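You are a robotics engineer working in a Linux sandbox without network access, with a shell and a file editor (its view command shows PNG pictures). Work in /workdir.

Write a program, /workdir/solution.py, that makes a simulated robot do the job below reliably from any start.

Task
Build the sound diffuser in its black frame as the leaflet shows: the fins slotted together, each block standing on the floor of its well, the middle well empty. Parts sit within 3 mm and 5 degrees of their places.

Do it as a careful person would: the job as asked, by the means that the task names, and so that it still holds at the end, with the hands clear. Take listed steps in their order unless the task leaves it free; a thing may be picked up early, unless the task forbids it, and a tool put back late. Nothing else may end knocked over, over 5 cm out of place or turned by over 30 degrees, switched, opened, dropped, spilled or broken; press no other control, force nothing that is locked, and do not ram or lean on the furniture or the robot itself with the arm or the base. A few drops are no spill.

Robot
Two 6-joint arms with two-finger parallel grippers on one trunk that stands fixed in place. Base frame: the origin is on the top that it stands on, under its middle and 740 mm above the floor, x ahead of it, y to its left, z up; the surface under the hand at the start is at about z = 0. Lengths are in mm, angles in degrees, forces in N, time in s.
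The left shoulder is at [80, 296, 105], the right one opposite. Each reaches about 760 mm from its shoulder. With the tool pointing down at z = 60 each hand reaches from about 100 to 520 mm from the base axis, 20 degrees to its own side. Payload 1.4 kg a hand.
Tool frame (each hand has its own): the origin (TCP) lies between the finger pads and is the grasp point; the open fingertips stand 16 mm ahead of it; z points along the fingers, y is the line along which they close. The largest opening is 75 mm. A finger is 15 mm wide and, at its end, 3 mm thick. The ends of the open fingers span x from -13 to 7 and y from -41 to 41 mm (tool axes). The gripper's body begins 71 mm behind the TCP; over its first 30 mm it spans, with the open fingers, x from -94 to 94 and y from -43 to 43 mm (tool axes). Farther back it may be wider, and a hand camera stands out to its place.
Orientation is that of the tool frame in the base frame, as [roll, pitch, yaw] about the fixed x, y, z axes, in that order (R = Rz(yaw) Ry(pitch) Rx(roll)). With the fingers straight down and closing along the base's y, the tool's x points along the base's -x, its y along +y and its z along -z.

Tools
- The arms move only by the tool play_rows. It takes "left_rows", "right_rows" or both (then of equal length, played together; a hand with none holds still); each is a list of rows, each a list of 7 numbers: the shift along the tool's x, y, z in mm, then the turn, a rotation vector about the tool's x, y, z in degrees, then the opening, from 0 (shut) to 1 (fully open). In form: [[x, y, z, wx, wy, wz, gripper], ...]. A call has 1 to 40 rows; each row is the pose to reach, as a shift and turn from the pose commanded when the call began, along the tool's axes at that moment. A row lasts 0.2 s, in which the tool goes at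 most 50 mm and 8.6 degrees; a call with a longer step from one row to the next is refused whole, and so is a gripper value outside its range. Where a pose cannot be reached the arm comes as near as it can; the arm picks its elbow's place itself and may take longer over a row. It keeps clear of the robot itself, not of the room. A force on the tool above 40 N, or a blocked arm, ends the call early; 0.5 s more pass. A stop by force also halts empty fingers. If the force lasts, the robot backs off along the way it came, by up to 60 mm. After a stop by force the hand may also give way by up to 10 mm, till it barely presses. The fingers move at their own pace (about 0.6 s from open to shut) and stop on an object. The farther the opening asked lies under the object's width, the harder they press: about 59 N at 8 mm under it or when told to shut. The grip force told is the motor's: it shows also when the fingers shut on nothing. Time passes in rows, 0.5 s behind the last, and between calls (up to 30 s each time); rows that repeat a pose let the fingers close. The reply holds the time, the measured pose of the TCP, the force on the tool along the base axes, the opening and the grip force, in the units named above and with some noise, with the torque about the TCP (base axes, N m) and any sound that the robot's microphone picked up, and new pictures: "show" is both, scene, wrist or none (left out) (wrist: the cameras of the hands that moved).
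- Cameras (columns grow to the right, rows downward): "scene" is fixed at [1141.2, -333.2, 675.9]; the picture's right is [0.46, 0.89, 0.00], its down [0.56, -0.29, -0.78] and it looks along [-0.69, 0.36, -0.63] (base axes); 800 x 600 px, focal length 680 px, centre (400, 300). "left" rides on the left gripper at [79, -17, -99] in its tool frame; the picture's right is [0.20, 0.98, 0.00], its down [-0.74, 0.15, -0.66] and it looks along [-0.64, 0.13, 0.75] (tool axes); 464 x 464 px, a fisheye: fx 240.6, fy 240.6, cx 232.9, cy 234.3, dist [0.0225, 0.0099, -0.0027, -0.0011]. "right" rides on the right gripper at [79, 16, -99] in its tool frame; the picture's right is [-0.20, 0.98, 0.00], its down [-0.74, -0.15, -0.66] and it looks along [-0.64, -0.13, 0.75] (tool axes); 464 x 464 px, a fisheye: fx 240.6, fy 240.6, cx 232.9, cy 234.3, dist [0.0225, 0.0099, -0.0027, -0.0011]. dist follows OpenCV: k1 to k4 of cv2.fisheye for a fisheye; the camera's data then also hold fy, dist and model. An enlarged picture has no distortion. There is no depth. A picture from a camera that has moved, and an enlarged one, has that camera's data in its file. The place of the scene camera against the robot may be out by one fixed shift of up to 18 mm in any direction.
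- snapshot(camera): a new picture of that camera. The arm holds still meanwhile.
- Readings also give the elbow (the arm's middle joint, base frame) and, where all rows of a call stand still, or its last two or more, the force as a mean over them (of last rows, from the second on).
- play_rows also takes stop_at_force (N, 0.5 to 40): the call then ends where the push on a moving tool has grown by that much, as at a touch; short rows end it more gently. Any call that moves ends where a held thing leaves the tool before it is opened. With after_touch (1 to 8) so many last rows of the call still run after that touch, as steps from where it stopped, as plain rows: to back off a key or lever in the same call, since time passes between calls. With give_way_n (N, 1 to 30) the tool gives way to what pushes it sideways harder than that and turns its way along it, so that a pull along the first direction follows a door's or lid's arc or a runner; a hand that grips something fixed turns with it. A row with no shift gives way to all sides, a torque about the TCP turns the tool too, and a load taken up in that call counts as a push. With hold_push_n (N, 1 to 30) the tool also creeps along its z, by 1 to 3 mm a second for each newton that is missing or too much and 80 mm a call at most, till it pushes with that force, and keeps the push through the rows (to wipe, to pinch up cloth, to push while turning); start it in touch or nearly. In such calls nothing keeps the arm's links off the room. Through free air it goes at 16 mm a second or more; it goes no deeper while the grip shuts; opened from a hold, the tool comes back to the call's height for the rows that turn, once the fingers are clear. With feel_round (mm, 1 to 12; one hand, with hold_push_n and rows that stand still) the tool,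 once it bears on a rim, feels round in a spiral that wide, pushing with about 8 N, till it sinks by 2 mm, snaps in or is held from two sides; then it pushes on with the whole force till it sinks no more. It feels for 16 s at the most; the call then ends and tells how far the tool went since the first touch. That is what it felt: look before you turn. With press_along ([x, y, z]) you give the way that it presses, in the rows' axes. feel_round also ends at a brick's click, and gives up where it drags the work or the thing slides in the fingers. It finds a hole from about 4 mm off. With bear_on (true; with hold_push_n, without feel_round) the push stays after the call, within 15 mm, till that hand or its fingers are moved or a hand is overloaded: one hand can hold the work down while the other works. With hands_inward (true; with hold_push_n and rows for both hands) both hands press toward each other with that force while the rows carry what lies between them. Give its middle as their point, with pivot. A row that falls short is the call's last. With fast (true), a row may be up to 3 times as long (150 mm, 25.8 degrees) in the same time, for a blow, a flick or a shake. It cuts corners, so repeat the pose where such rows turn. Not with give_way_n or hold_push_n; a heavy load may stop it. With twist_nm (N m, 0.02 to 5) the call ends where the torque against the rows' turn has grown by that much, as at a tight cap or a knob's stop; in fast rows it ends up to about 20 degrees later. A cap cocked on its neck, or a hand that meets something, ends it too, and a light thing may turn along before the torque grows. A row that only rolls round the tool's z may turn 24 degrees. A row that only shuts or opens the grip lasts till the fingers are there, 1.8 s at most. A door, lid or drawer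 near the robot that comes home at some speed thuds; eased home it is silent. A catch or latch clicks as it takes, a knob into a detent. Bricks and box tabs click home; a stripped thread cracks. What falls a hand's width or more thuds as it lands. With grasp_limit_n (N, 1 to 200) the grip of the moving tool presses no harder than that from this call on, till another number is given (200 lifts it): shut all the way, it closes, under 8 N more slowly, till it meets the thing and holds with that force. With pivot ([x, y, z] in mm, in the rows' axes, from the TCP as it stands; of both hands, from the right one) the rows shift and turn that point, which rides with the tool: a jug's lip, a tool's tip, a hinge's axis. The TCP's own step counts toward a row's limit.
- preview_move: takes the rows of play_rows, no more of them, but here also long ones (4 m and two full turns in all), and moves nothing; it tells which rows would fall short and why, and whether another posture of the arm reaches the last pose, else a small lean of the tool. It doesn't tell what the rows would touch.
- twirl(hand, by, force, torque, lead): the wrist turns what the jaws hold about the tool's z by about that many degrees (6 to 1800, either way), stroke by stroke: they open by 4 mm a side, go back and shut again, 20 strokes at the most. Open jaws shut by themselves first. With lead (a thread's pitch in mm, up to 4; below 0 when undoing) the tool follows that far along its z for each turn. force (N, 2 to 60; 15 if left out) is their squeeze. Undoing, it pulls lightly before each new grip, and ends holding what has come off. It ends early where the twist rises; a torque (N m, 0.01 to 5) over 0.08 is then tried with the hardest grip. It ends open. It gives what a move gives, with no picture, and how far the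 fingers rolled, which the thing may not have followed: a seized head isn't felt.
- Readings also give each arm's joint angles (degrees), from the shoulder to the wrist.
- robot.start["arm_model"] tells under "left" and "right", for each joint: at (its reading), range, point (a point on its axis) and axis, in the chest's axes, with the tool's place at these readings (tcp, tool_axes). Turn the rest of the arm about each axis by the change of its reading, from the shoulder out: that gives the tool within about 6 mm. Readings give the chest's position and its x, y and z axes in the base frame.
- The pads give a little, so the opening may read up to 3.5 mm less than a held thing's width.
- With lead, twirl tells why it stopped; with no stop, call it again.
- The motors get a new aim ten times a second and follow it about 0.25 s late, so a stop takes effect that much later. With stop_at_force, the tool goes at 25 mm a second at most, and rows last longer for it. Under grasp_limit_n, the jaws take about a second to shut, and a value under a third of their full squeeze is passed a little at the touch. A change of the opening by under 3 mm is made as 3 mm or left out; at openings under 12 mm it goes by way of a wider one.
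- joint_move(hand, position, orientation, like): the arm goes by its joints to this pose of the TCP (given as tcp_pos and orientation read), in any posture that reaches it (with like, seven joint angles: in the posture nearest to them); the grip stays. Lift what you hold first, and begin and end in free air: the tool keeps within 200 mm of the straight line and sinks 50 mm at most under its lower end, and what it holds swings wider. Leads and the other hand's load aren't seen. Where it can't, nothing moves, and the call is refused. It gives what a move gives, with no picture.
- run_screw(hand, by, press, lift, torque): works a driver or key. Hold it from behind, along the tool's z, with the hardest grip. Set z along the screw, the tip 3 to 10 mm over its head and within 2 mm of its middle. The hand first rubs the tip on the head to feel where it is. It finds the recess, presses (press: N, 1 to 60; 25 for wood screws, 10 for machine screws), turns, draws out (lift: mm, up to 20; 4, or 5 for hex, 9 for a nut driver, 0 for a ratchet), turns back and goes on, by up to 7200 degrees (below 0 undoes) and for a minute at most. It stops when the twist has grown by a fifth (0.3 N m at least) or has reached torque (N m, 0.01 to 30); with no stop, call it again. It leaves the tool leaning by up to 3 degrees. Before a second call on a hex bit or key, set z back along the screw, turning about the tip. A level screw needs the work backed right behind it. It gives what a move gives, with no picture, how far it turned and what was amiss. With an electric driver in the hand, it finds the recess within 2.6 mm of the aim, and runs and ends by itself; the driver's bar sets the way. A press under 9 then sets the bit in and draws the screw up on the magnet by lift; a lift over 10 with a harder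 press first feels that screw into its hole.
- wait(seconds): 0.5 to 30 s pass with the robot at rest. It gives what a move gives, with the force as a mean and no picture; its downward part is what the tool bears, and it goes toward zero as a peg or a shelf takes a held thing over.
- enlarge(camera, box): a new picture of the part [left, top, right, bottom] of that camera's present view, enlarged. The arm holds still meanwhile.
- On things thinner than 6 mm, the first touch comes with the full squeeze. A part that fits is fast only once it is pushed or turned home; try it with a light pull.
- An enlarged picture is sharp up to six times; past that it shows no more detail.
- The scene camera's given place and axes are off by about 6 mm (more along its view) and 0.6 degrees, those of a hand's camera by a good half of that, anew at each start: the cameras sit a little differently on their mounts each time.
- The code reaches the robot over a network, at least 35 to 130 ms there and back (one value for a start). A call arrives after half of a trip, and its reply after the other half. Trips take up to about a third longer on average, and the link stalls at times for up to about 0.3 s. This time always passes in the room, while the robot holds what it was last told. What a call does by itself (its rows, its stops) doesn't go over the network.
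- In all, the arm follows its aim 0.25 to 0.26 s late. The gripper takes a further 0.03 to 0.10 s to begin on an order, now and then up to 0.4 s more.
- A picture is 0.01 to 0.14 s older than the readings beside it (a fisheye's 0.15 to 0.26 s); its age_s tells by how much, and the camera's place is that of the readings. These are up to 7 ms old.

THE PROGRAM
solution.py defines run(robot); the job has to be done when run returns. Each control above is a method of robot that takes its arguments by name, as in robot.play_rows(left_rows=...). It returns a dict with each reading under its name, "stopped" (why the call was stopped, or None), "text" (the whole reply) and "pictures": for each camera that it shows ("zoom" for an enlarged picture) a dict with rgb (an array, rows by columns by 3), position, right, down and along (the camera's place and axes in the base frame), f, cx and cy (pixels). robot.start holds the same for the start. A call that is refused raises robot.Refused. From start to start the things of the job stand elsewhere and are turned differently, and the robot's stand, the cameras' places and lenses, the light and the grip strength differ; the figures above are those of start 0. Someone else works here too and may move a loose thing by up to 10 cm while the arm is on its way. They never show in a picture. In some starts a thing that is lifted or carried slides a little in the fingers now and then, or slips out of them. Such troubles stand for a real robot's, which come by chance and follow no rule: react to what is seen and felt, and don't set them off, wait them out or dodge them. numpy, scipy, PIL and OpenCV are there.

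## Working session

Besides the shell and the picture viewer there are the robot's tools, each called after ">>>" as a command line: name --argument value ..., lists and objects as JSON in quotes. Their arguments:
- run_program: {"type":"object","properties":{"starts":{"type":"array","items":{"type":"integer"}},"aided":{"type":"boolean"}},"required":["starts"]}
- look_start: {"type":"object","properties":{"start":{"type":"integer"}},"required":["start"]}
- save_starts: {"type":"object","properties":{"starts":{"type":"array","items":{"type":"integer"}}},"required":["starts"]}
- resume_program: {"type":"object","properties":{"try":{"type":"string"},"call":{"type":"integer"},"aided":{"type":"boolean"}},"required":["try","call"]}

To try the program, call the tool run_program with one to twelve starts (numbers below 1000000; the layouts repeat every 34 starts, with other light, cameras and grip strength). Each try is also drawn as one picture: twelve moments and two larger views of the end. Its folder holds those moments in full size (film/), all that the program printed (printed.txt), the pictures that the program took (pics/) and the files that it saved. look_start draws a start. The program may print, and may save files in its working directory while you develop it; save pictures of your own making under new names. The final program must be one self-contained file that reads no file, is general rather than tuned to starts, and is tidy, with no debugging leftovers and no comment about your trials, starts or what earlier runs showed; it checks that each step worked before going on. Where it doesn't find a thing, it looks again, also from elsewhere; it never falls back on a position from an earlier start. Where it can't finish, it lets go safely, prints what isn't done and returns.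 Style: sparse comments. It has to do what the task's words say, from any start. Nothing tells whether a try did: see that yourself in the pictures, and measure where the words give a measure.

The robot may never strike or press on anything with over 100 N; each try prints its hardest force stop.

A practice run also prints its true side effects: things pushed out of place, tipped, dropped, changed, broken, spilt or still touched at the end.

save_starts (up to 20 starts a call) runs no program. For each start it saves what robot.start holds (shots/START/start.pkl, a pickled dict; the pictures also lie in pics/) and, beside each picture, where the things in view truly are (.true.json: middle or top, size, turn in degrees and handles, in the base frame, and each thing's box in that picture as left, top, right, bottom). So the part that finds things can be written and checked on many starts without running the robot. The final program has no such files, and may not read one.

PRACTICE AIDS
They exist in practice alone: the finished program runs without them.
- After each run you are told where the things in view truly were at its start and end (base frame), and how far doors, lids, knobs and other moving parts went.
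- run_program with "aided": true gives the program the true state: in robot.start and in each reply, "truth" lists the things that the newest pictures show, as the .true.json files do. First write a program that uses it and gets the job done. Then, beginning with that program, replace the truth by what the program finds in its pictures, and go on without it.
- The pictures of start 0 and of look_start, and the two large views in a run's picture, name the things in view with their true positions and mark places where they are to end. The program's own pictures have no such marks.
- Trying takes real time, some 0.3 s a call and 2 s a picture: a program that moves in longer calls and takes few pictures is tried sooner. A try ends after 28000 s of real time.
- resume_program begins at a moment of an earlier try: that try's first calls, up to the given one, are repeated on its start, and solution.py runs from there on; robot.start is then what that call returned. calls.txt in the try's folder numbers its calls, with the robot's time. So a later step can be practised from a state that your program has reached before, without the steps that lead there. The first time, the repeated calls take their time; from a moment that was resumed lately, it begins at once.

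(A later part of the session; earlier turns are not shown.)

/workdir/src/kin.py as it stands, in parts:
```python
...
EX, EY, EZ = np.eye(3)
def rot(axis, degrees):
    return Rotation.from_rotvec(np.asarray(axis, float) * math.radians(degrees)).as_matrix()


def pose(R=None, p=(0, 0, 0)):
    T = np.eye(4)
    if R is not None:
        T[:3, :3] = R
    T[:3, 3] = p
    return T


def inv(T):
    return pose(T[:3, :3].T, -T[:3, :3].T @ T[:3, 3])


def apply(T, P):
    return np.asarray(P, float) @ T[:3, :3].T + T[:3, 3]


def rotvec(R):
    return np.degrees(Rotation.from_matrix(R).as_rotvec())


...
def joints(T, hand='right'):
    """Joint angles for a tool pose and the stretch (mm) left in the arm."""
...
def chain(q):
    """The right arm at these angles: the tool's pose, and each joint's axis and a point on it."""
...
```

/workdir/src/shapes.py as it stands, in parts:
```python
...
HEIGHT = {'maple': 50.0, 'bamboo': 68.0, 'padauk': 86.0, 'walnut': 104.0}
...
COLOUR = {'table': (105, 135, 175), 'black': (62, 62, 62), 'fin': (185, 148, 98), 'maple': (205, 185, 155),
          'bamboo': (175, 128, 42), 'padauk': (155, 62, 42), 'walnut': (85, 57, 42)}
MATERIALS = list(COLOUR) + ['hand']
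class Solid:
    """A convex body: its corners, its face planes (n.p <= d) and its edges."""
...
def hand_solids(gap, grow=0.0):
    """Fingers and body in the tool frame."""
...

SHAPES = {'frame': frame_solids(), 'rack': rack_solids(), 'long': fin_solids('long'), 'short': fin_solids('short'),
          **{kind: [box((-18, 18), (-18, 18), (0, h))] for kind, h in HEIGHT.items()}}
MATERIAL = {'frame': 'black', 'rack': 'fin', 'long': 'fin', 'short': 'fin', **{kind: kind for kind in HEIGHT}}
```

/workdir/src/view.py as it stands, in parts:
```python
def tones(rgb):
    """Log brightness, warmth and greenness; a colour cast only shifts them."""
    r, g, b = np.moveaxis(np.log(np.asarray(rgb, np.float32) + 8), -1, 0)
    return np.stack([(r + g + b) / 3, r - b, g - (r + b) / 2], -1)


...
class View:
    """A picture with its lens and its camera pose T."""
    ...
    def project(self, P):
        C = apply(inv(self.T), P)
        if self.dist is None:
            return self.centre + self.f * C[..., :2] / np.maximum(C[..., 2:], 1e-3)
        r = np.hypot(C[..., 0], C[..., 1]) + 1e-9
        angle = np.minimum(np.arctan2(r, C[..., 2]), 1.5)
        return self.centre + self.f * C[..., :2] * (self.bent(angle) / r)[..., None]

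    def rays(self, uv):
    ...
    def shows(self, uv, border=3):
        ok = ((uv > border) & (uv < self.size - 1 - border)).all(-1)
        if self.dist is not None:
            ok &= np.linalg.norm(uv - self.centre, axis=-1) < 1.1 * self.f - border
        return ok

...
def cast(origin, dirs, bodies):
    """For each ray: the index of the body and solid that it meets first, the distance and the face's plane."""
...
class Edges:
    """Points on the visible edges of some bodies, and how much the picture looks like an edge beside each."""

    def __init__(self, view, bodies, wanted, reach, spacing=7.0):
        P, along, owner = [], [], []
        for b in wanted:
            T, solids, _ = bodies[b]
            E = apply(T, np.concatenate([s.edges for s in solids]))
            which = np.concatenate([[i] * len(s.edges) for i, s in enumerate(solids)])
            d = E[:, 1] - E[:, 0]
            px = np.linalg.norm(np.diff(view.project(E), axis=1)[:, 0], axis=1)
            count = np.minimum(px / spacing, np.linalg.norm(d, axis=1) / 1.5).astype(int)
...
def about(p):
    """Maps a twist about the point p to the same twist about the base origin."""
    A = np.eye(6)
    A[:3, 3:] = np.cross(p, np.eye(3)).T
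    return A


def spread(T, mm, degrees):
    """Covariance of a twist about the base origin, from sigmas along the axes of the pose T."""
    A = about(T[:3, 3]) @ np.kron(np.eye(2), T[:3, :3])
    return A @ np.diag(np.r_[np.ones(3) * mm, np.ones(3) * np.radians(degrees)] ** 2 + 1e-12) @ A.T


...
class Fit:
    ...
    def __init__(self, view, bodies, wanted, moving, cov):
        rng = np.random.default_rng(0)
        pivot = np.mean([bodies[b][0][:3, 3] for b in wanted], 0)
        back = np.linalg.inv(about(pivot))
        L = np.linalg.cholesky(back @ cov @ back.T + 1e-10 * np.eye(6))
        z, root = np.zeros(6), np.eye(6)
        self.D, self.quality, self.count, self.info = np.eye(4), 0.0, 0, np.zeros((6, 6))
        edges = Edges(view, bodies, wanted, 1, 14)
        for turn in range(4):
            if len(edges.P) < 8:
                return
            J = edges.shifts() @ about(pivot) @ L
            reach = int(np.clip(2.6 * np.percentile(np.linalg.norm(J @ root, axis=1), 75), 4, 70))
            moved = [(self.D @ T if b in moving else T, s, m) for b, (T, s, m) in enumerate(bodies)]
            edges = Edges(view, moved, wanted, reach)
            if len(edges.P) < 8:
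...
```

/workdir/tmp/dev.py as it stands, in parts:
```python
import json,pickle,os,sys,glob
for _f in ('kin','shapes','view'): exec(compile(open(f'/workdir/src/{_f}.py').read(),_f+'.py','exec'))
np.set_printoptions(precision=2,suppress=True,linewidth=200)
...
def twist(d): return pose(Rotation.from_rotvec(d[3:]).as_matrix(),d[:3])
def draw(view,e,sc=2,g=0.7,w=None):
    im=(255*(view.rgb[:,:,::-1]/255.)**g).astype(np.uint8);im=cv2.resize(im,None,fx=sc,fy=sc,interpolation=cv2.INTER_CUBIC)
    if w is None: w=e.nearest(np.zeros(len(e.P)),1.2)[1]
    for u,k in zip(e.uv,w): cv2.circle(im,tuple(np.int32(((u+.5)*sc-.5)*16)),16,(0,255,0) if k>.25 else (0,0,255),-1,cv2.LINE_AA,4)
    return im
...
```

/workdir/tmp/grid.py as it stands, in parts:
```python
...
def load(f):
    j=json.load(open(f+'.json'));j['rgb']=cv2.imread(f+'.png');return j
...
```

View /workdir/tmp/a.jpg

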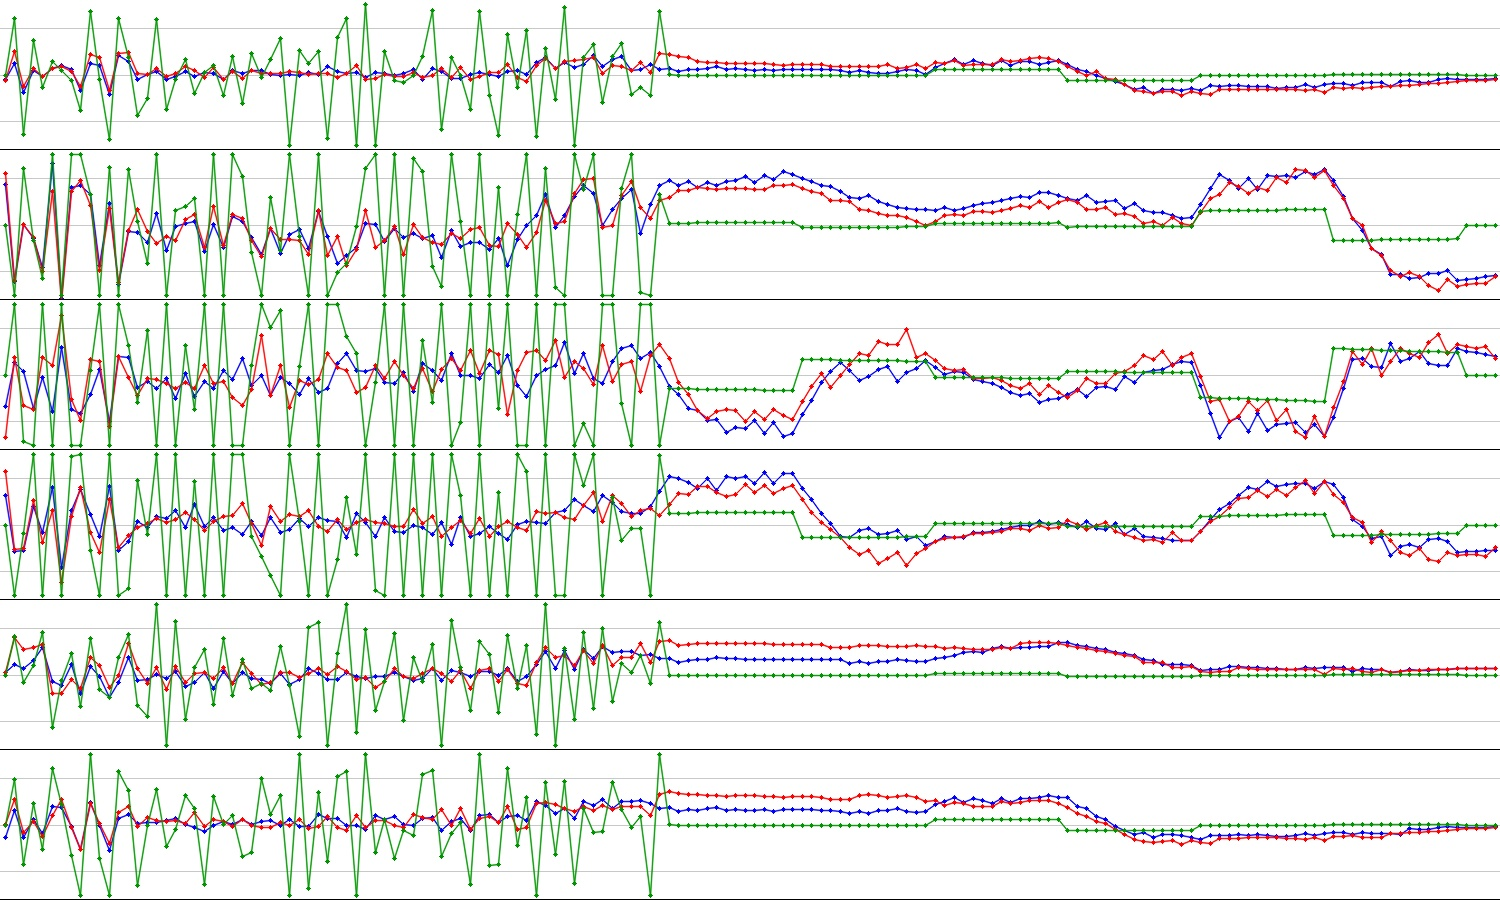

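```bash
cd /workdir
python - <<'E'
import re
s=open('/workdir/src/shapes.py').read()
s=s.replace("""SHAPES = {""","""def tip_solids(gap):
    return [Solid([(x, s * (gap / 2 + y), z) for z, back, thick in ((16, -5, 2.75), (-6, -24, 6.65))
                   for x in (back, 6) for y in (0, thick)]) for s in (-1, 1)]


SHAPES = {""")
open('/workdir/src/shapes.py','w').write(s)
E
cat > src/world.py <<'E'
def adjoint(T):
    return about(T[:3, 3]) @ np.kron(np.eye(2), T[:3, :3])


def planar(x, y, yaw=0.0, z=0.0):
    return pose(rot(EZ, yaw), (x, y, z))


def yaw_of(T):
    return math.degrees(math.atan2(T[1, 0], T[0, 0]))


def untwist(T):
    return np.r_[T[:3, 3], np.radians(rotvec(T[:3, :3]))]


def variances(mm, degrees):
    return np.r_[np.ones(3) * mm, np.ones(3) * np.radians(degrees)] ** 2


def error_basis(q, play):
    """How far each joint truly stands from its reading: per offset, per give under weight and per backlash."""
    T, axes, points = chain(q)
    masses = [((points[1] + points[2]) / 2, 1.5), ((points[2] + points[3]) / 2, 1.0), (points[3], 0.45),
              (points[4], 0.4), (apply(T, (-44, 0, -100)), 0.7)]
    torque = [sum(m * np.cross(p - points[i], -0.00981 * EZ) @ axes[i] for p, m in masses[max(i - 1, 0):]) for i in range(6)]
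    return np.hstack([np.eye(6), np.diag(torque)[:, 1:], np.diag(-play)[:, [0, 4]]])


class Thing:
    """Something rigid at T in its parent's frame, or in the base frame if it has none."""

    def __init__(self, kind, T, parent=None):
        self.kind, self.T, self.parent, self.slot = kind, T, parent, None

    @property
    def place(self):
        return self.T if self.parent is None else self.parent.place @ self.T

    def rides_on(self, other):
        return self is other or self.parent is not None and self.parent.rides_on(other)


class World:
    """A Kalman filter over the arm's errors, the hand camera's mount and the places of all things."""

    WANDER = variances(0.9, 0.18)
    NOISE = (0.12, 0.06)

    def __init__(self, reading, mount):
        self.errors = np.r_[np.zeros(6), 0.03, 0.3, 0, 0, 0, 0.14, 0.07]
        self.P = np.diag(np.r_[0.3, 1.5, 2.5, 1.5, 1.5, 2, 0.1, 0.35, 0.5, 0.4, 0.4, 0.05, 0.05] ** 2)
        self.nodes, self.things = [], []
        self.mount, self.reading, self.gap = mount, reading, 75.0
        self.q, self.play = joints(reading)[0], np.zeros(6)
        self.flange = Thing('flange', reading)
        self.hand = self.add('hand', np.eye(4), self.flange, 0.9, 0.18)
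        self.camera = self.add('camera', mount, self.hand, (3, 3, 5), 0.3)
        self.follow(reading)

    def add(self, kind, T, parent, mm, degrees):
        thing = Thing(kind, T, parent)
        thing.slot = slice(len(self.P), len(self.P) + 6)
        self.P = np.pad(self.P, (0, 6))
        self.nodes.append(thing)
        if kind in SHAPES:
            self.things.append(thing)
        self.put(thing, T, parent, mm, degrees)
        return thing

    def put(self, thing, T, parent, mm, degrees):
        """Give a thing a new place, with sigmas along its own axes."""
        thing.T, thing.parent = T, parent
        self.P[thing.slot] = self.P[:, thing.slot] = 0
        self.loosen(thing, mm, degrees)

    def loosen(self, thing, mm, degrees):
        self.P[thing.slot, thing.slot] += np.diag(variances(mm, degrees))

    def pass_by(self, q):
        self.play = np.clip(self.play + (q - self.q) / 0.14, -1, 1)
        self.q = q

    def follow(self, reading):
        """Take in a new reading of the tool's pose."""
        step = inv(self.reading) @ reading
        way = np.linalg.norm(step[:3, 3]) + 3 * np.linalg.norm(rotvec(step[:3, :3]))
        keep, s = math.exp(-way / 200 - 0.05 * min(way / 3, 1)), self.hand.slot
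        self.hand.T = twist(keep * untwist(self.hand.T))
        self.P[s] *= keep
        self.P[:, s] *= keep
        self.P[s, s] += (1 - keep ** 2) * np.diag(self.WANDER)
        self.reading = reading
        self.pass_by(joints(reading)[0])
        self.basis = error_basis(self.q, self.play)
        self.place_flange()

    def place_flange(self):
        self.flange.T, axes, points = chain(self.q + self.basis @ self.errors)
        self.arm_jacobian = np.radians(np.vstack([np.cross(points, axes).T, axes.T])) @ self.basis

    def readings_for(self, T):
        """The joint readings at which the tool truly stands at T, with the backlash as it lies now."""
        keep = math.exp(-np.linalg.norm(T[:3, 3] - self.hand.place[:3, 3]) / 200)
        q = true = joints(T @ twist(-keep * untwist(self.hand.T)))[0]
        for _ in range(2):
            q = true - error_basis(q, self.play) @ self.errors
        return q

    def jacobian(self, thing):
        J = np.zeros((6, len(self.P)))
        while thing is not None:
            if thing is self.flange:
                J[:, :len(self.errors)] = self.arm_jacobian
            else:
                J[:, thing.slot] = adjoint(thing.place)
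            thing = thing.parent
        return J

    def shift(self, x):
        self.errors = self.errors + x[:len(self.errors)]
        self.place_flange()
        for node in self.nodes:
            node.T = node.T @ twist(x[node.slot])

    def view(self, pic):
        view = View(pic)
        self.follow(view.T @ inv(self.mount))
        view.T = self.camera.place
        return view

    def bodies(self, things=None):
        return [(t.place, SHAPES[t.kind], MATERIAL[t.kind]) for t in (self.things if things is None else things)] + [
            (self.hand.place, hand_solids(self.gap, 1.0), 'hand')]

    def fit(self, view, thing, alone=False, doubt=None):
        """Fit a thing, with what rides on it, to the picture. The belief stays as it is."""
        view.T = self.camera.place
        if thing is self.hand:
            bodies, moving, wanted = [(thing.place, tip_solids(self.gap), 'black')], [0], [0]
        else:
            bodies = self.bodies()
            moving = [i for i, t in enumerate(self.things) if t.rides_on(thing)]
            wanted = [self.things.index(thing)] if alone else moving
        H = self.jacobian(thing) - self.jacobian(self.camera)
        S = H @ self.P @ H.T + spread(thing.place, *self.NOISE)
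        if doubt is not None:
            S = S + spread(thing.place, *doubt)
        fit = Fit(view, bodies, wanted, moving, S)
        fit.thing, fit.H, fit.S, fit.doubt = thing, H, S, doubt
        return fit

    def believe(self, fit):
        thing = fit.thing
        if fit.doubt is not None:
            self.loosen(thing, *fit.doubt)
        seen = inv(self.camera.place) @ fit.D @ thing.place
        back = np.linalg.inv(adjoint(thing.place))
        H, S, info = back @ fit.H, back @ fit.S @ back.T, adjoint(thing.place).T @ fit.info @ adjoint(thing.place)
        PH = self.P @ H.T
        K = PH @ np.linalg.inv(S)
        miss = untwist(inv(thing.place) @ self.camera.place @ seen)
        rest = miss - H @ K @ miss
        for _ in range(3):
            self.shift(K @ (miss - rest))
            miss = untwist(inv(thing.place) @ self.camera.place @ seen)
        self.P = self.P - PH @ info @ np.linalg.inv(np.eye(6) + S @ info) @ PH.T
        self.P = (self.P + self.P.T) / 2

    def observe(self, view, thing, least=0.25, **how):
        fit = self.fit(view, thing, **how)
        good = fit.quality > least and fit.count >= 12
        if good:
            self.believe(fit)
        view.T = self.camera.place
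        return good
E
cat > src/find.py <<'E'
TONE_SIGMA = np.array([0.45, 0.2, 0.09])
BOX_EDGES = np.array([s for s in np.ndindex(3, 3, 3) if s.count(1) == 1]) - 1


def covered(view, bodies):
    """Which pixels show one of these bodies."""
    w, h = view.size // 3
    uv = (np.stack(np.meshgrid(np.arange(w), np.arange(h)), -1).reshape(-1, 2) + 0.5) * view.size / (w, h) - 0.5
    hit = cast(view.T[:3, 3], view.rays(uv), bodies)[0][:, 0] >= 0
    mask = np.float32(hit | ~view.shows(uv, 0)).reshape(h, w)
    return cv2.resize(mask, tuple(view.size)) > 0.4


def likeness(view, material):
    """For each pixel, how likely it shows this material."""
    tone = tones(view.rgb)
    table = tone[(tone[..., 1] < -0.25) & (tone[..., 0] > 4)]
    if len(table) > 2000:
        tone = tone - (np.median(table, 0) - TONES[0]) * (0.7, 1, 1)
    rivals = [m for m in COLOUR if m != ('bamboo' if material == 'fin' else 'fin')]
    odds = {m: np.exp(-0.5 * (((tone - TONES[MATERIALS.index(m)]) / TONE_SIGMA) ** 2).sum(2)) for m in rivals}
    return np.float32(odds[material] / (sum(odds.values()) + 0.01))


def lookup(view, image, P):
    uv = np.rint(view.project(P)).astype(int)
    return image[np.clip(uv[..., 1], 0, image.shape[0] - 1), np.clip(uv[..., 0], 0, image.shape[1] - 1)]


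def spot(view, like, hidden, size, band, area):
    """Places (score, x, y, yaw) on the table where a box of this size fills an outline of its colour."""
    half = np.array(size) / 2
    like = np.where(hidden, np.float32(0.4), like)
    centres = np.array([(x, y, half[2]) for x in np.arange(*area[:2], band) for y in np.arange(*area[2:], band)])
    centres = centres[lookup(view, cv2.blur(like * ~hidden, (5, 5)), centres) > 0.35]
    points = BOX_EDGES[:, None] + (BOX_EDGES == 0)[:, None] * np.array([-0.75, -0.25, 0.25, 0.75])[:, None]
    found = []
    step = 90 / math.ceil(max(half[:2]) * 1.6 / band)
    for yaw in np.arange(0, 90 if size[0] == size[1] else 180, step):
        R = rot(EZ, yaw)
        eye = (view.T[:3, 3] - centres) @ R
        outline = (eye[:, None] * BOX_EDGES > half).sum(2) == 1
        inner, outer = (lookup(view, like, centres[:, None, None] + (points * h) @ R.T).mean(2)
                        for h in (np.maximum(half - band, 0), half + band))
        score = ((inner - 0.7 * outer) * outline).sum(1) / np.maximum(outline.sum(1), 1)
        found += [(s, *c[:2], yaw) for s, c in zip(score, centres) if s > 0.25]
    best = []
    for f in sorted(found, reverse=True):
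        if all(math.dist(f[1:3], b[1:3]) > max(min(half[:2]), 15) for b in best):
            best.append(f)
    return best
E
sed -i "s/for _f in ('kin','shapes','view')/for _f in ('kin','shapes','view','world','find')/; /^def planar/d; /^def twist/d" tmp/dev.py
cat >> tmp/dev.py <<'E'
def rd(r): return pose(Rotation.from_euler('xyz',r['right_orientation'],degrees=True).as_matrix(),r['right_tcp_pos'])
def truth(s):
    T={}
    for c in ('scene','left','right'):
        j=json.load(open(f'/workdir/shots/{s%34}/pics/000_{c}.true.json'))
        for t in (j if isinstance(j,list) else j.get('things',j)): T[(t['name'],round(t['centre'][0]),round(t['centre'][1]))]=t
    return list(T.values())
def overlay(view,bodies,sc=1.5,g=.75):
    return draw(view,Edges(view,bodies,range(len(bodies)-1),3,4),sc,g)
E
cat > tmp/t13.py <<'E'
exec(open('tmp/dev.py').read())
import time
out=[]
for s in (0,5,9,17,18,21):
    t0=time.time()
    L=pickle.load(open(f'runs/011_start{s}/log.pkl','rb'));r=L[0]
    w=World(rd(r),inv(rd(r))@View(r['pictures']['right']).T)
    v=w.view(r['pictures']['right']);f=w.fit(v,w.hand);w.believe(f);print(s,'tips',f.quality,w.camera.T[:3,3]-w.mount[:3,3])
    v=w.view(L[5]['pictures']['right']);w.observe(v,w.hand)
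    c=spot(v,likeness(v,'black'),covered(v,w.bodies()),(225,143,36),9,(350,750,-350,200));print('frame',np.array(c[:2]))
    fr=w.add('frame',planar(*c[0][1:]),None,(20,20,0),(0,0,5));f=w.fit(v,fr);w.believe(f);v.T=w.camera.place
    print(' fit',f.quality,f.count,f.sigmas,fr.T[:3,3],yaw_of(fr.T),[(t['centre'],t['yaw']) for t in truth(s) if 'frame' in t['name']])
    c=spot(v,likeness(v,'fin'),covered(v,w.bodies()),(110,215,30),9,(600,900,-300,200));print('rack',np.array(c[:2]))
    for k in (5,3):
        v=w.view(L[k]['pictures']['right']);f=w.fit(v,fr);w.believe(f);v.T=w.camera.place;print(' fit',f.quality,f.count,f.sigmas)
        for kind,h in HEIGHT.items():
            c=spot(v,likeness(v,kind),covered(v,w.bodies()),(36,36,h),3.5,(50,700,-380,300));res=[]
            for sc,x,y,yaw in c[:7]:
                if any(math.dist((x,y),t.T[:2,3])<34 for t in w.things): continue
                b=w.add(kind,planar(x,y,yaw),None,(5,5,0),(0,0,8));f=w.fit(v,b)
                res.append(f'{sc:.2f}/{f.quality:.2f}/{f.count}')
                if f.quality>.25: w.believe(f)
                else: w.things.remove(b)
            print('  ',k,kind,res)
    out.append(overlay(v,w.bodies(),1.1))
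    for t in truth(s):
        if 'block' in t['name']:
            b=min(w.things,key=lambda b:math.dist(b.T[:2,3],t['centre'][:2]));print(b.kind[0]+t['name'][0],np.round(b.T[:2,3]-t['centre'][:2],1),round((yaw_of(b.T)-t['yaw']+45)%90-45),end='; ')
    print(len(w.things),time.time()-t0,w.errors)
cv2.imwrite('tmp/a.jpg',np.vstack([np.hstack(out[:3]),np.hstack(out[3:])]))
E
python tmp/t13.py
```

```text
0 tips 0.39560463211967273 [ 1.63  4.89 -6.31]
frame [[  0.79 485.   -80.     4.5 ]
 [  0.48 575.   -71.     4.5 ]]
 fit 0.569617828193271 111 0.758203402759339 [490.32 -83.13   0.  ] 3.287292383940571 [([489.0, -79.0, 18.0], 5.0)]
rack [[  0.27 753.   -30.   171.  ]]
 fit 0.5702850636966114 111 0.2919164275956498
   5 maple ['0.83/0.00/0', '0.82/0.00/0', '0.81/0.00/0', '0.73/0.00/0', '0.40/0.00/0', '0.35/0.00/0', '0.34/0.00/0']
   5 bamboo ['0.65/0.00/0', '0.61/0.00/0', '0.57/0.40/21', '0.41/0.18/21', '0.39/0.00/0']
   5 padauk ['0.68/0.67/24', '0.67/0.00/0', '0.50/0.51/24', '0.45/0.25/25']
   5 walnut ['0.49/0.00/0', '0.39/0.00/0', '0.37/0.00/0', '0.36/0.00/0', '0.36/0.00/0', '0.35/0.00/0', '0.35/0.00/0']
 fit 0.5232963548596083 73 3.2234867384822468
   3 maple ['0.63/0.00/0', '0.39/0.00/0', '0.36/0.00/0', '0.34/0.27/15', '0.33/0.00/0', '0.33/0.00/0', '0.32/0.00/0']
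   3 bamboo ['0.58/0.00/0', '0.57/0.00/0', '0.30/0.00/0', '0.29/0.00/0']
   3 padauk []
   3 walnut ['0.42/0.00/0', '0.37/0.00/0', '0.35/0.59/25', '0.34/0.34/18', '0.28/0.00/0', '0.28/0.00/0']
fm [151.   86.4] -4; bm [-153.1  173.8] -10; bm [-41.1 120.8] 13; pm [-58.  144.5] 14; pb [ 4.  85.5] 26; pb [-6.7 65. ] 9; bb [-4.1  2.8] -16; pp [ 2.1 -4.1] -3; pp [-3.   5.5] 34; 8 2.120286464691162 [-0.06 -0.86 -0.99  1.35  1.07 -0.07  0.    0.31 -0.03 -0.07  0.    0.17  0.04]
5 tips 0.3333969752272223 [-1.4   2.16  2.75]
frame [[  0.66 476.   -35.   175.5 ]
 [  0.47 404.   -26.   175.5 ]]
 fit 0.4660913144808626 127 1.6464338553367022 [494.7 -39.    0. ] 176.4747582252251 [([489.0, -33.0, 18.0], -2.0)]
rack []
 fit 0.4682777873078679 126 0.26988610512160793
   5 maple ['0.79/0.00/0', '0.79/0.00/0', '0.61/0.00/0', '0.51/0.00/0', '0.38/0.00/0', '0.35/0.00/0', '0.35/0.00/0']
   5 bamboo ['0.76/0.00/0', '0.59/0.56/23', '0.49/0.00/0', '0.44/0.55/23', '0.39/0.00/0']
   5 padauk ['0.68/0.56/18', '0.67/0.50/28', '0.42/0.00/0']
   5 walnut ['0.43/0.00/0', '0.39/0.00/0', '0.37/0.00/0', '0.35/0.00/0', '0.33/0.00/0', '0.33/0.00/0', '0.33/0.00/0']
 fit 0.5062505879026497 62 2.2397684659438
   3 maple ['0.79/0.00/0', '0.51/0.00/0', '0.42/0.00/0', '0.40/0.00/0', '0.39/0.00/0', '0.34/0.00/0', '0.31/0.00/0']
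   3 bamboo ['0.61/0.00/0', '0.33/0.00/0', '0.30/0.00/0']
   3 padauk ['0.42/0.00/0', '0.36/0.00/0']
   3 walnut ['0.36/0.48/20', '0.36/0.00/0', '0.29/0.46/24', '0.29/0.52/27', '0.25/0.00/0']
fm [ 63.9 131.5] -35; bm [-60.1  56. ] -20; bm [-163.4   81.8] 31; pm [ 4.7 60.9] 21; pb [ 90.7 -10.1] -5; bb [3.9 1. ] 1; bb [1.6 0.8] -1; pp [ 7.9 -1.8] -5; pp [ 5.7 -1.1] -3; 8 1.7929434776306152 [ 0.02 -0.43 -1.66  0.05  0.99 -2.17  0.04  0.21 -0.17 -0.06  0.    0.18  0.04]
9 tips 0.38391869456835803 [-9.56 -2.15  8.61]
frame [[  0.68 521.   -80.     4.5 ]
 [  0.41 629.   -62.     9.  ]]
 fit 0.5251740582001292 104 1.3909128154798154 [538.35 -72.65   0.  ] 6.052475453740301 [([542.0, -76.0, 18.0], 6.0)]
rack []
 fit 0.528913181092823 102 0.1640950885071315
   5 maple ['0.81/0.00/0', '0.75/0.00/0', '0.73/0.00/0', '0.72/0.00/0', '0.49/0.00/0', '0.43/0.00/0', '0.42/0.00/0']
   5 bamboo ['0.77/0.00/0', '0.63/0.00/0', '0.43/0.00/0', '0.37/0.00/0', '0.35/0.00/0', '0.33/0.00/0', '0.30/0.62/20']
   5 padauk ['0.67/0.62/21', '0.66/0.70/26', '0.62/0.00/0', '0.50/0.23/24', '0.45/0.00/0']
   5 walnut ['0.56/0.00/0', '0.50/0.00/0', '0.47/0.00/0', '0.44/0.00/0', '0.44/0.00/0', '0.43/0.00/0', '0.43/0.00/0']
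 fit 0.5514140704567649 55 2.1020298807055426
   3 maple ['0.87/0.00/0', '0.84/0.00/0', '0.72/0.00/0', '0.62/0.00/0', '0.43/0.00/0', '0.42/0.00/0', '0.39/0.00/0']
   3 bamboo ['0.51/0.00/0', '0.42/0.22/16']
   3 padauk ['0.57/0.00/0', '0.29/0.00/0']
   3 walnut ['0.47/0.00/0', '0.37/0.63/27', '0.35/0.30/19', '0.27/0.27/18', '0.27/0.56/21']
bm [-102.4  115.9] -13; bm [ 62.6 -16.1] 13; bm [ 96.6 155.9] -10; bm [-63.4  11.9] -5; bb [0.6 0.9] 0; bb [-22.4 133.9] -12; wb [ 12.5 105.8] 1; pp [-1.2  0.5] -2; pp [58.8  6.5] -4; 8 1.5580193996429443 [-0.08 -0.67 -0.82  0.71 -0.34  1.04  0.05  0.    0.38 -0.    0.    0.14  0.07]
17 tips 0.4009418697727299 [ 2.74  1.98 -1.53]
frame [[  0.76 512.   -26.     0.  ]
 [  0.51 440.   -26.     0.  ]]
 fit 0.49738561182010116 115 1.213302298618363 [527.44 -26.05   0.  ] -0.13453670962383155 [([521.0, -17.0, 18.0], 2.0)]
rack [[  0.27 753.   -39.   171.  ]]
 fit 0.4948101403387223 115 0.1627172231183997
   5 maple ['0.83/0.00/0', '0.78/0.00/0', '0.72/0.00/0', '0.66/0.00/0', '0.40/0.00/0', '0.34/0.00/0', '0.34/0.00/0']
   5 bamboo ['0.67/0.00/0', '0.67/0.00/0', '0.66/0.66/23', '0.50/0.00/0', '0.46/0.00/0', '0.38/0.00/0']
   5 padauk ['0.77/0.58/21', '0.75/0.61/21', '0.43/0.00/0']
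   5 walnut ['0.63/0.00/0', '0.52/0.00/0', '0.52/0.00/0', '0.51/0.00/0', '0.51/0.00/0', '0.50/0.00/0', '0.50/0.00/0']
 fit 0.5402461668230911 61 2.620949496176027
   3 maple ['0.86/0.00/0', '0.60/0.00/0', '0.58/0.00/0', '0.40/0.00/0', '0.39/0.00/0', '0.34/0.00/0', '0.32/0.00/0']
   3 bamboo ['0.74/0.00/0', '0.39/0.00/0', '0.38/0.00/0', '0.34/0.00/0', '0.33/0.00/0', '0.26/0.67/21']
   3 padauk ['0.52/0.64/21']
   3 walnut ['0.32/0.00/0', '0.30/0.59/26', '0.29/0.18/19', '0.29/0.00/0']
fm [107.8 175.1] -13; bm [-120.7  130.1] 10; bm [-56.3  84.4] 42; pm [-5.2 71.1] 38; bb [-58.7  -9.9] -8; bb [ 2.3 -0.9] -1; bb [-1.3  1.4] -1; pp [ 4.8 -2.9] 0; pp [ 4.4 -2.5] -1; 7 1.819045066833496 [-0.18 -0.44 -0.97  1.08  0.75 -2.15  0.06  0.09  0.19 -0.08  0.    0.18  0.04]
18 tips 0.4386963509104123 [ 1.96  1.19 -0.87]
frame [[   0.78  485.   -107.      0.  ]
 [   0.46  557.    -80.     13.5 ]]
 fit 0.5564508460563946 102 1.5340446377296293 [ 508.28 -104.94    0.  ] 1.7311358165729693 [([502.0, -93.0, 18.0], 5.0)]
rack [[  0.28 753.   -48.   166.5 ]]
 fit 0.5601339624973043 102 0.1813179166447005
   5 maple ['0.85/0.00/0', '0.71/0.00/0', '0.68/0.70/17', '0.52/0.00/0', '0.43/0.00/0', '0.40/0.00/0']
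   5 bamboo ['0.79/0.00/0', '0.61/0.64/24', '0.47/0.00/0', '0.44/0.00/0', '0.36/0.00/0', '0.31/0.00/0']
   5 padauk ['0.83/0.00/0', '0.72/0.00/0', '0.50/0.39/19', '0.46/0.00/0', '0.40/0.00/0', '0.39/0.00/0']
   5 walnut ['0.55/0.00/0', '0.49/0.00/0', '0.47/0.00/0', '0.47/0.00/0', '0.46/0.00/0', '0.46/0.00/0', '0.45/0.00/0']
 fit 0.5379695833273742 71 3.0906959109118954
   3 maple ['0.66/0.00/0', '0.35/0.00/0', '0.33/0.00/0', '0.33/0.00/0', '0.32/0.00/0', '0.31/0.00/0', '0.31/0.00/0']
   3 bamboo ['0.56/0.00/0', '0.37/0.00/0', '0.28/0.00/0']
   3 padauk ['0.70/0.00/0', '0.61/0.00/0', '0.40/0.00/0', '0.35/0.00/0', '0.35/0.00/0']
   3 walnut ['0.53/0.64/20', '0.44/0.65/26', '0.35/0.27/22']
fm [163.9  82. ] 21; bm [-77.3 198.7] -6; bm [48.7 78.7] -28; mm [ 9.8 -8.6] -2; bb [-69.3  53.7] -43; bb [ -2.3 179.7] -7; bb [7.7 2.7] -4; pp [15.3 12.4] -2; pp [75.3 16.4] -8; 7 1.934704065322876 [-0.16 -0.55 -1.38  0.53  0.15 -2.08  0.06  0.17 -0.06 -0.14 -0.    0.19  0.02]
21 tips 0.28222644718314177 [ 0.64 -1.81  0.42]
frame [[  0.56 485.   -71.     9.  ]
 [  0.46 422.   -35.   153.  ]]
 fit 0.5439124223238824 104 2.191150995418929 [513.94 -73.71   0.  ] 8.098741332101532 [([513.0, -79.0, 18.0], 7.0)]
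rack [[  0.27 744.   -12.   171.  ]]
 fit 0.5430377967623508 105 0.31026435146302866
   5 maple ['0.86/0.00/0', '0.82/0.00/0', '0.70/0.00/0', '0.62/0.00/0', '0.51/0.00/0', '0.41/0.00/0', '0.41/0.00/0']
   5 bamboo ['0.78/0.00/0', '0.66/0.62/23', '0.55/0.00/0', '0.42/0.00/0', '0.42/0.00/0', '0.33/0.00/0']
   5 padauk ['0.81/0.00/0', '0.69/0.00/0', '0.65/0.00/0', '0.57/0.00/0', '0.53/0.00/0', '0.48/0.00/0', '0.46/0.00/0']
   5 walnut ['0.49/0.69/29', '0.32/0.19/21', '0.27/0.00/0']
 fit 0.3961356353829699 81 0.9350897364222652
   3 maple ['0.61/0.00/0', '0.54/0.00/0', '0.40/0.00/0', '0.38/0.00/0', '0.35/0.00/0', '0.34/0.00/0', '0.34/0.00/0']
   3 bamboo ['0.56/0.00/0', '0.48/0.00/0', '0.39/0.00/0', '0.31/0.00/0', '0.30/0.00/0']
   3 padauk ['0.71/0.00/0', '0.47/0.00/0', '0.41/0.00/0', '0.38/0.00/0', '0.30/0.00/0', '0.28/0.00/0', '0.27/0.00/0']
   3 walnut ['0.39/0.00/0', '0.33/0.58/25', '0.30/0.00/0', '0.30/0.36/23', '0.27/0.52/23']
fm [ 55.7 155.6] 24; bm [-122.1  124. ] 5; bm [-108.1   52. ] -7; wm [ 53.8 104.5] 1; bb [-61.1 -15. ] -18; bb [-0.1 -0. ] 1; bb [86.9  6. ] -3; wp [69.8 21.5] 12; wp [20.9 67.2] -43; 6 1.880218744277954 [ 0.12 -1.76 -1.45 -1.15  0.54 -1.52 -0.04  0.27 -0.12  0.01  0.    0.15  0.07]
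```

```bash
cd /workdir; sed -i 's/spacing=7.0/spacing=4.0/; s/edges = Edges(view, bodies, wanted, 1, 14)/edges = Edges(view, bodies, wanted, 1)/' src/view.py
python - <<'E'
s=open('/workdir/tmp/t13.py').read()
s=s.replace("    out.append(overlay","""    v=w.view(L[5]['pictures']['right']);w.observe(v,fr)
    out2.append(np.hstack([cv2.cvtColor(np.uint8(255*likeness(v,m)[:300]),8) for m in ('fin','maple','walnut','bamboo')]))
    v=w.view(L[3]['pictures']['right']);w.observe(v,fr)
    out.append(overlay""").replace("out=[]","out=[];out2=[]")+"cv2.imwrite('tmp/b.jpg',cv2.resize(np.vstack(out2[:4]),None,fx=.8,fy=.8))\n"
s=s.replace("    for t in truth(s):\n        if 'block'","    G=[planar(*t['centre'][:2],t['yaw']) for t in truth(s) if 'frame' in t['name']][0]@inv(planar(*fr.T[:2,3],(yaw_of(fr.T)+90)%180-90))\n    for t in truth(s):\n        if 'block'").replace("np.round(b.T[:2,3]-","np.round((G@b.T)[:2,3]-").replace("yaw_of(b.T)","yaw_of(G@b.T)")
open('/workdir/tmp/t13.py','w').write(s)
E
python tmp/t13.py | grep -v -e '^ \[' -e '^frame'
```

```text
0 tips 0.400407229043462 [ 1.56  4.89 -6.31]
 fit 0.5744640316168489 206 0.9580524170727288 [490.42 -84.38   0.  ] 3.2559952908025416 [([489.0, -79.0, 18.0], 5.0)]
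rack [[  0.27 753.   -30.   171.  ]]
 fit 0.574692465165133 206 0.31858748353705185
   5 maple ['0.86/0.59/33', '0.80/0.64/29', '0.79/0.65/29', '0.74/0.70/31']
   5 bamboo ['0.65/0.60/38', '0.63/0.51/46', '0.59/0.62/42', '0.33/0.00/0']
   5 padauk ['0.71/0.68/40', '0.69/0.64/47', '0.49/0.62/40']
   5 walnut ['0.47/0.66/27', '0.37/0.00/0', '0.37/0.00/0', '0.36/0.00/0', '0.35/0.00/0', '0.35/0.00/0']
 fit 0.5374516351208203 126 3.1152651950878614
   3 maple ['0.35/0.30/27', '0.33/0.21/27', '0.32/0.26/19', '0.31/0.15/24', '0.31/0.13/28', '0.31/0.11/33', '0.31/0.10/19']
   3 bamboo []
   3 padauk []
   3 walnut ['0.43/0.63/46', '0.37/0.63/36', '0.34/0.59/45']
mm [ 0.1 -1.4] 1; mm [ 0.4 -3.1] 0; mm [-0.4 -3.6] 0; mm [ 0.4 -2.3] 0; bb [-0.3 -1.9] 1; bb [-2.  -1.3] 3; bb [-2.3 -2.9] 1; pp [-1.  -0.3] 0; pp [-1.4 -1.8] 1; 17 2.359086513519287 [-0.08  0.33 -1.92  2.17  1.29 -0.52  0.05  0.15  0.03 -0.18 -0.    0.2  -0.  ]
5 tips 0.3329388019702029 [-1.4   2.1   3.07]
 fit 0.44720041986856784 244 1.719607321256918 [494.89 -39.83   0.  ] 176.52797982370524 [([489.0, -33.0, 18.0], -2.0)]
rack []
 fit 0.44580916774343515 243 0.19889182357370944
   5 maple ['0.79/0.56/30', '0.79/0.47/31', '0.62/0.53/35', '0.51/0.61/20']
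   5 bamboo ['0.80/0.56/37', '0.60/0.55/42', '0.44/0.53/46']
   5 padauk ['0.67/0.55/33', '0.64/0.48/49', '0.43/0.28/27']
   5 walnut ['0.42/0.46/12', '0.40/0.00/0', '0.39/0.00/0', '0.33/0.00/0', '0.33/0.00/0', '0.32/0.00/0']
 fit 0.5234356731321776 114 2.4968471937384256
   3 maple ['0.33/0.20/24', '0.29/0.23/26', '0.28/0.19/28', '0.26/0.13/29', '0.26/0.10/24']
   3 bamboo []
   3 padauk []
   3 walnut ['0.36/0.22/39', '0.34/0.46/45', '0.30/0.58/51', '0.26/0.47/45', '0.25/0.00/0']
mm [ 0.  -0.5] -1; mm [-0.7 -0.1] 0; mm [-0.6 -0.2] -2; mm [-0.5  0.9] -1; bb [-0.5  1. ] -1; bb [-0.9  1.1] 1; bb [-1.8 -0.3] 0; pp [-0.6  0.1] -4; pp [-0.7  0.5] -2; 15 2.0592153072357178 [-0.07 -0.4  -1.8   0.31  1.22 -2.17  0.09  0.15 -0.23 -0.1   0.    0.2   0.02]
9 tips 0.3747675000063373 [-9.55 -2.25  8.82]
 fit 0.5421339458185632 188 1.4356635014083772 [538.21 -71.6    0.  ] 6.0567976648197615 [([542.0, -76.0, 18.0], 6.0)]
rack []
 fit 0.5475826874176651 188 0.18400249158541027
   5 maple ['0.80/0.77/31', '0.77/0.66/37', '0.73/0.63/40', '0.72/0.81/33', '0.49/0.29/30']
   5 bamboo ['0.82/0.62/36', '0.63/0.75/26', '0.35/0.43/14']
   5 padauk ['0.71/0.68/50', '0.64/0.58/36', '0.64/0.65/37']
   5 walnut ['0.58/0.57/20', '0.44/0.00/0', '0.44/0.00/0', '0.44/0.00/0', '0.44/0.00/0']
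 fit 0.5554805279258933 108 1.9545549267957818
   3 maple []
   3 bamboo []
   3 padauk []
   3 walnut ['0.42/0.69/39', '0.38/0.61/48', '0.27/0.62/45']
mm [ 0.4 -0.8] 0; mm [-1.  -0.8] 1; mm [-1.1 -2.7] 0; mm [-0.5 -0.4] 0; bb [-0.2 -1.4] 0; bb [-0.5 -1.6] 0; bb [-2.4 -1.1] 9; pp [-0.5 -0.3] -1; pp [-1.2 -1.3] -2; 16 1.5463221073150635 [ 0.23 -0.34 -0.75  1.09 -0.86  0.21  0.08 -0.1   0.6   0.02  0.    0.13  0.08]
17 tips 0.39464147459334464 [ 2.75  1.86 -1.28]
 fit 0.48489683285815666 217 1.2763406505623918 [527.7  -26.48   0.  ] 0.1127873811091565 [([521.0, -17.0, 18.0], 2.0)]
rack [[  0.27 771.   -39.   166.5 ]]
 fit 0.4821778906854177 216 0.23555075290247784
   5 maple ['0.83/0.64/29', '0.78/0.66/37', '0.70/0.60/35', '0.66/0.69/38']
   5 bamboo ['0.84/0.59/35', '0.73/0.63/43', '0.71/0.70/29']
   5 padauk ['0.77/0.61/40', '0.73/0.62/39', '0.42/0.65/27']
   5 walnut ['0.59/0.54/12', '0.53/0.00/0', '0.53/0.00/0', '0.52/0.00/0', '0.51/0.00/0']
 fit 0.5576242328890946 111 3.291934411689101
   3 maple ['0.32/0.34/20', '0.28/0.13/29', '0.28/0.24/28', '0.28/0.13/22', '0.26/0.10/19']
   3 bamboo []
   3 padauk []
   3 walnut ['0.32/0.24/34', '0.30/0.58/48', '0.30/0.52/44', '0.29/0.25/36']
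mm [ 0.9 -0.3] 0; mm [ 0.4 -0.4] 1; mm [-0.4 -2. ] 0; mm [-0.4 -0.3] 0; bb [-0.2 -0.2] 0; bb [0.2 0.1] 0; bb [-1.  -0.6] 0; pp [ 0.4 -0.2] 0; pp [ 0.3 -0.3] 1; 15 1.9139676094055176 [-0.15 -0.21 -1.09  1.15  0.8  -1.93  0.11  0.02  0.15 -0.17  0.    0.22 -0.  ]
18 tips 0.4097012767454674 [ 1.99  1.09 -0.56]
 fit 0.5641716495310501 187 1.5429249322478618 [ 508.38 -103.82    0.  ] 1.8940447864497876 [([502.0, -93.0, 18.0], 5.0)]
rack [[  0.28 780.   -48.   166.5 ]]
 fit 0.5676338717228789 187 0.18783106146580728
   5 maple ['0.85/0.80/24', '0.73/0.72/31', '0.69/0.68/36', '0.54/0.68/38']
   5 bamboo ['0.76/0.66/35', '0.63/0.64/45', '0.47/0.63/39']
   5 padauk ['0.79/0.69/39', '0.73/0.56/47', '0.40/0.80/15']
   5 walnut ['0.52/0.49/21', '0.48/0.00/0', '0.46/0.00/0', '0.46/0.00/0', '0.46/0.00/0', '0.45/0.00/0']
 fit 0.5214989933380183 140 4.34702291319056
   3 maple ['0.36/0.27/27', '0.34/0.24/22', '0.32/0.29/28', '0.30/0.08/18', '0.30/0.11/19', '0.29/0.16/26']
   3 bamboo []
   3 padauk []
   3 walnut ['0.51/0.62/39', '0.46/0.63/48', '0.34/0.27/44']
mm [-0.3 -0.7] 0; mm [-0.1 -1.1] 0; mm [-1.3 -1.2] -1; mm [ 0.1 -0.3] 1; bb [-0.4 -1. ] -1; bb [-2.  -1.5] 1; bb [-1.6 -0.5] -1; pp [ 0.1 -0.5] -1; pp [-0.5 -0.5] 0; 17 2.002920150756836 [-0.28 -0.01 -2.1   0.96 -0.09 -2.34  0.11  0.17 -0.25 -0.27 -0.    0.22 -0.03]
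21 tips 0.2718756873080788 [ 0.65 -1.85  0.56]
 fit 0.5698410194134266 189 2.3087500245658403 [516.01 -74.61   0.  ] 7.837466821285539 [([513.0, -79.0, 18.0], 7.0)]
rack [[  0.27 753.   -12.   175.5 ]]
 fit 0.5654195928405812 190 0.47840748639438513
   5 maple ['0.83/0.61/35', '0.82/0.68/31', '0.72/0.64/36', '0.62/0.64/29', '0.38/0.28/27']
   5 bamboo ['0.74/0.65/35', '0.63/0.61/43', '0.57/0.54/35']
   5 padauk ['0.80/0.60/39', '0.73/0.69/18', '0.62/0.61/36', '0.50/0.00/0']
   5 walnut ['0.49/0.66/55', '0.28/0.17/42', '0.26/0.08/23']
 fit 0.39878110705853526 154 0.9432069647845843
   3 maple ['0.35/0.32/26', '0.32/0.11/19', '0.31/0.04/16', '0.31/0.09/23', '0.30/0.25/22', '0.29/0.20/28']
   3 bamboo []
   3 padauk []
   3 walnut ['0.38/0.25/31', '0.32/0.56/46', '0.27/0.50/45']
mm [ 0.3 -1.8] 1; mm [-0.4 -1.5] 1; mm [-1.1 -0.7] 0; mm [-0.1 -0.7] 0; bb [-0.9 -1.2] 0; bb [-1.7 -0.7] 0; bb [-2.  -0.9] 0; pp [-1.2  0.1] 0; pp [-1.   0.5] 3; 17 2.0097239017486572 [ 0.29 -1.45 -1.76 -1.31  0.78 -1.25 -0.04  0.26 -0.12  0.02  0.    0.15  0.07]
```

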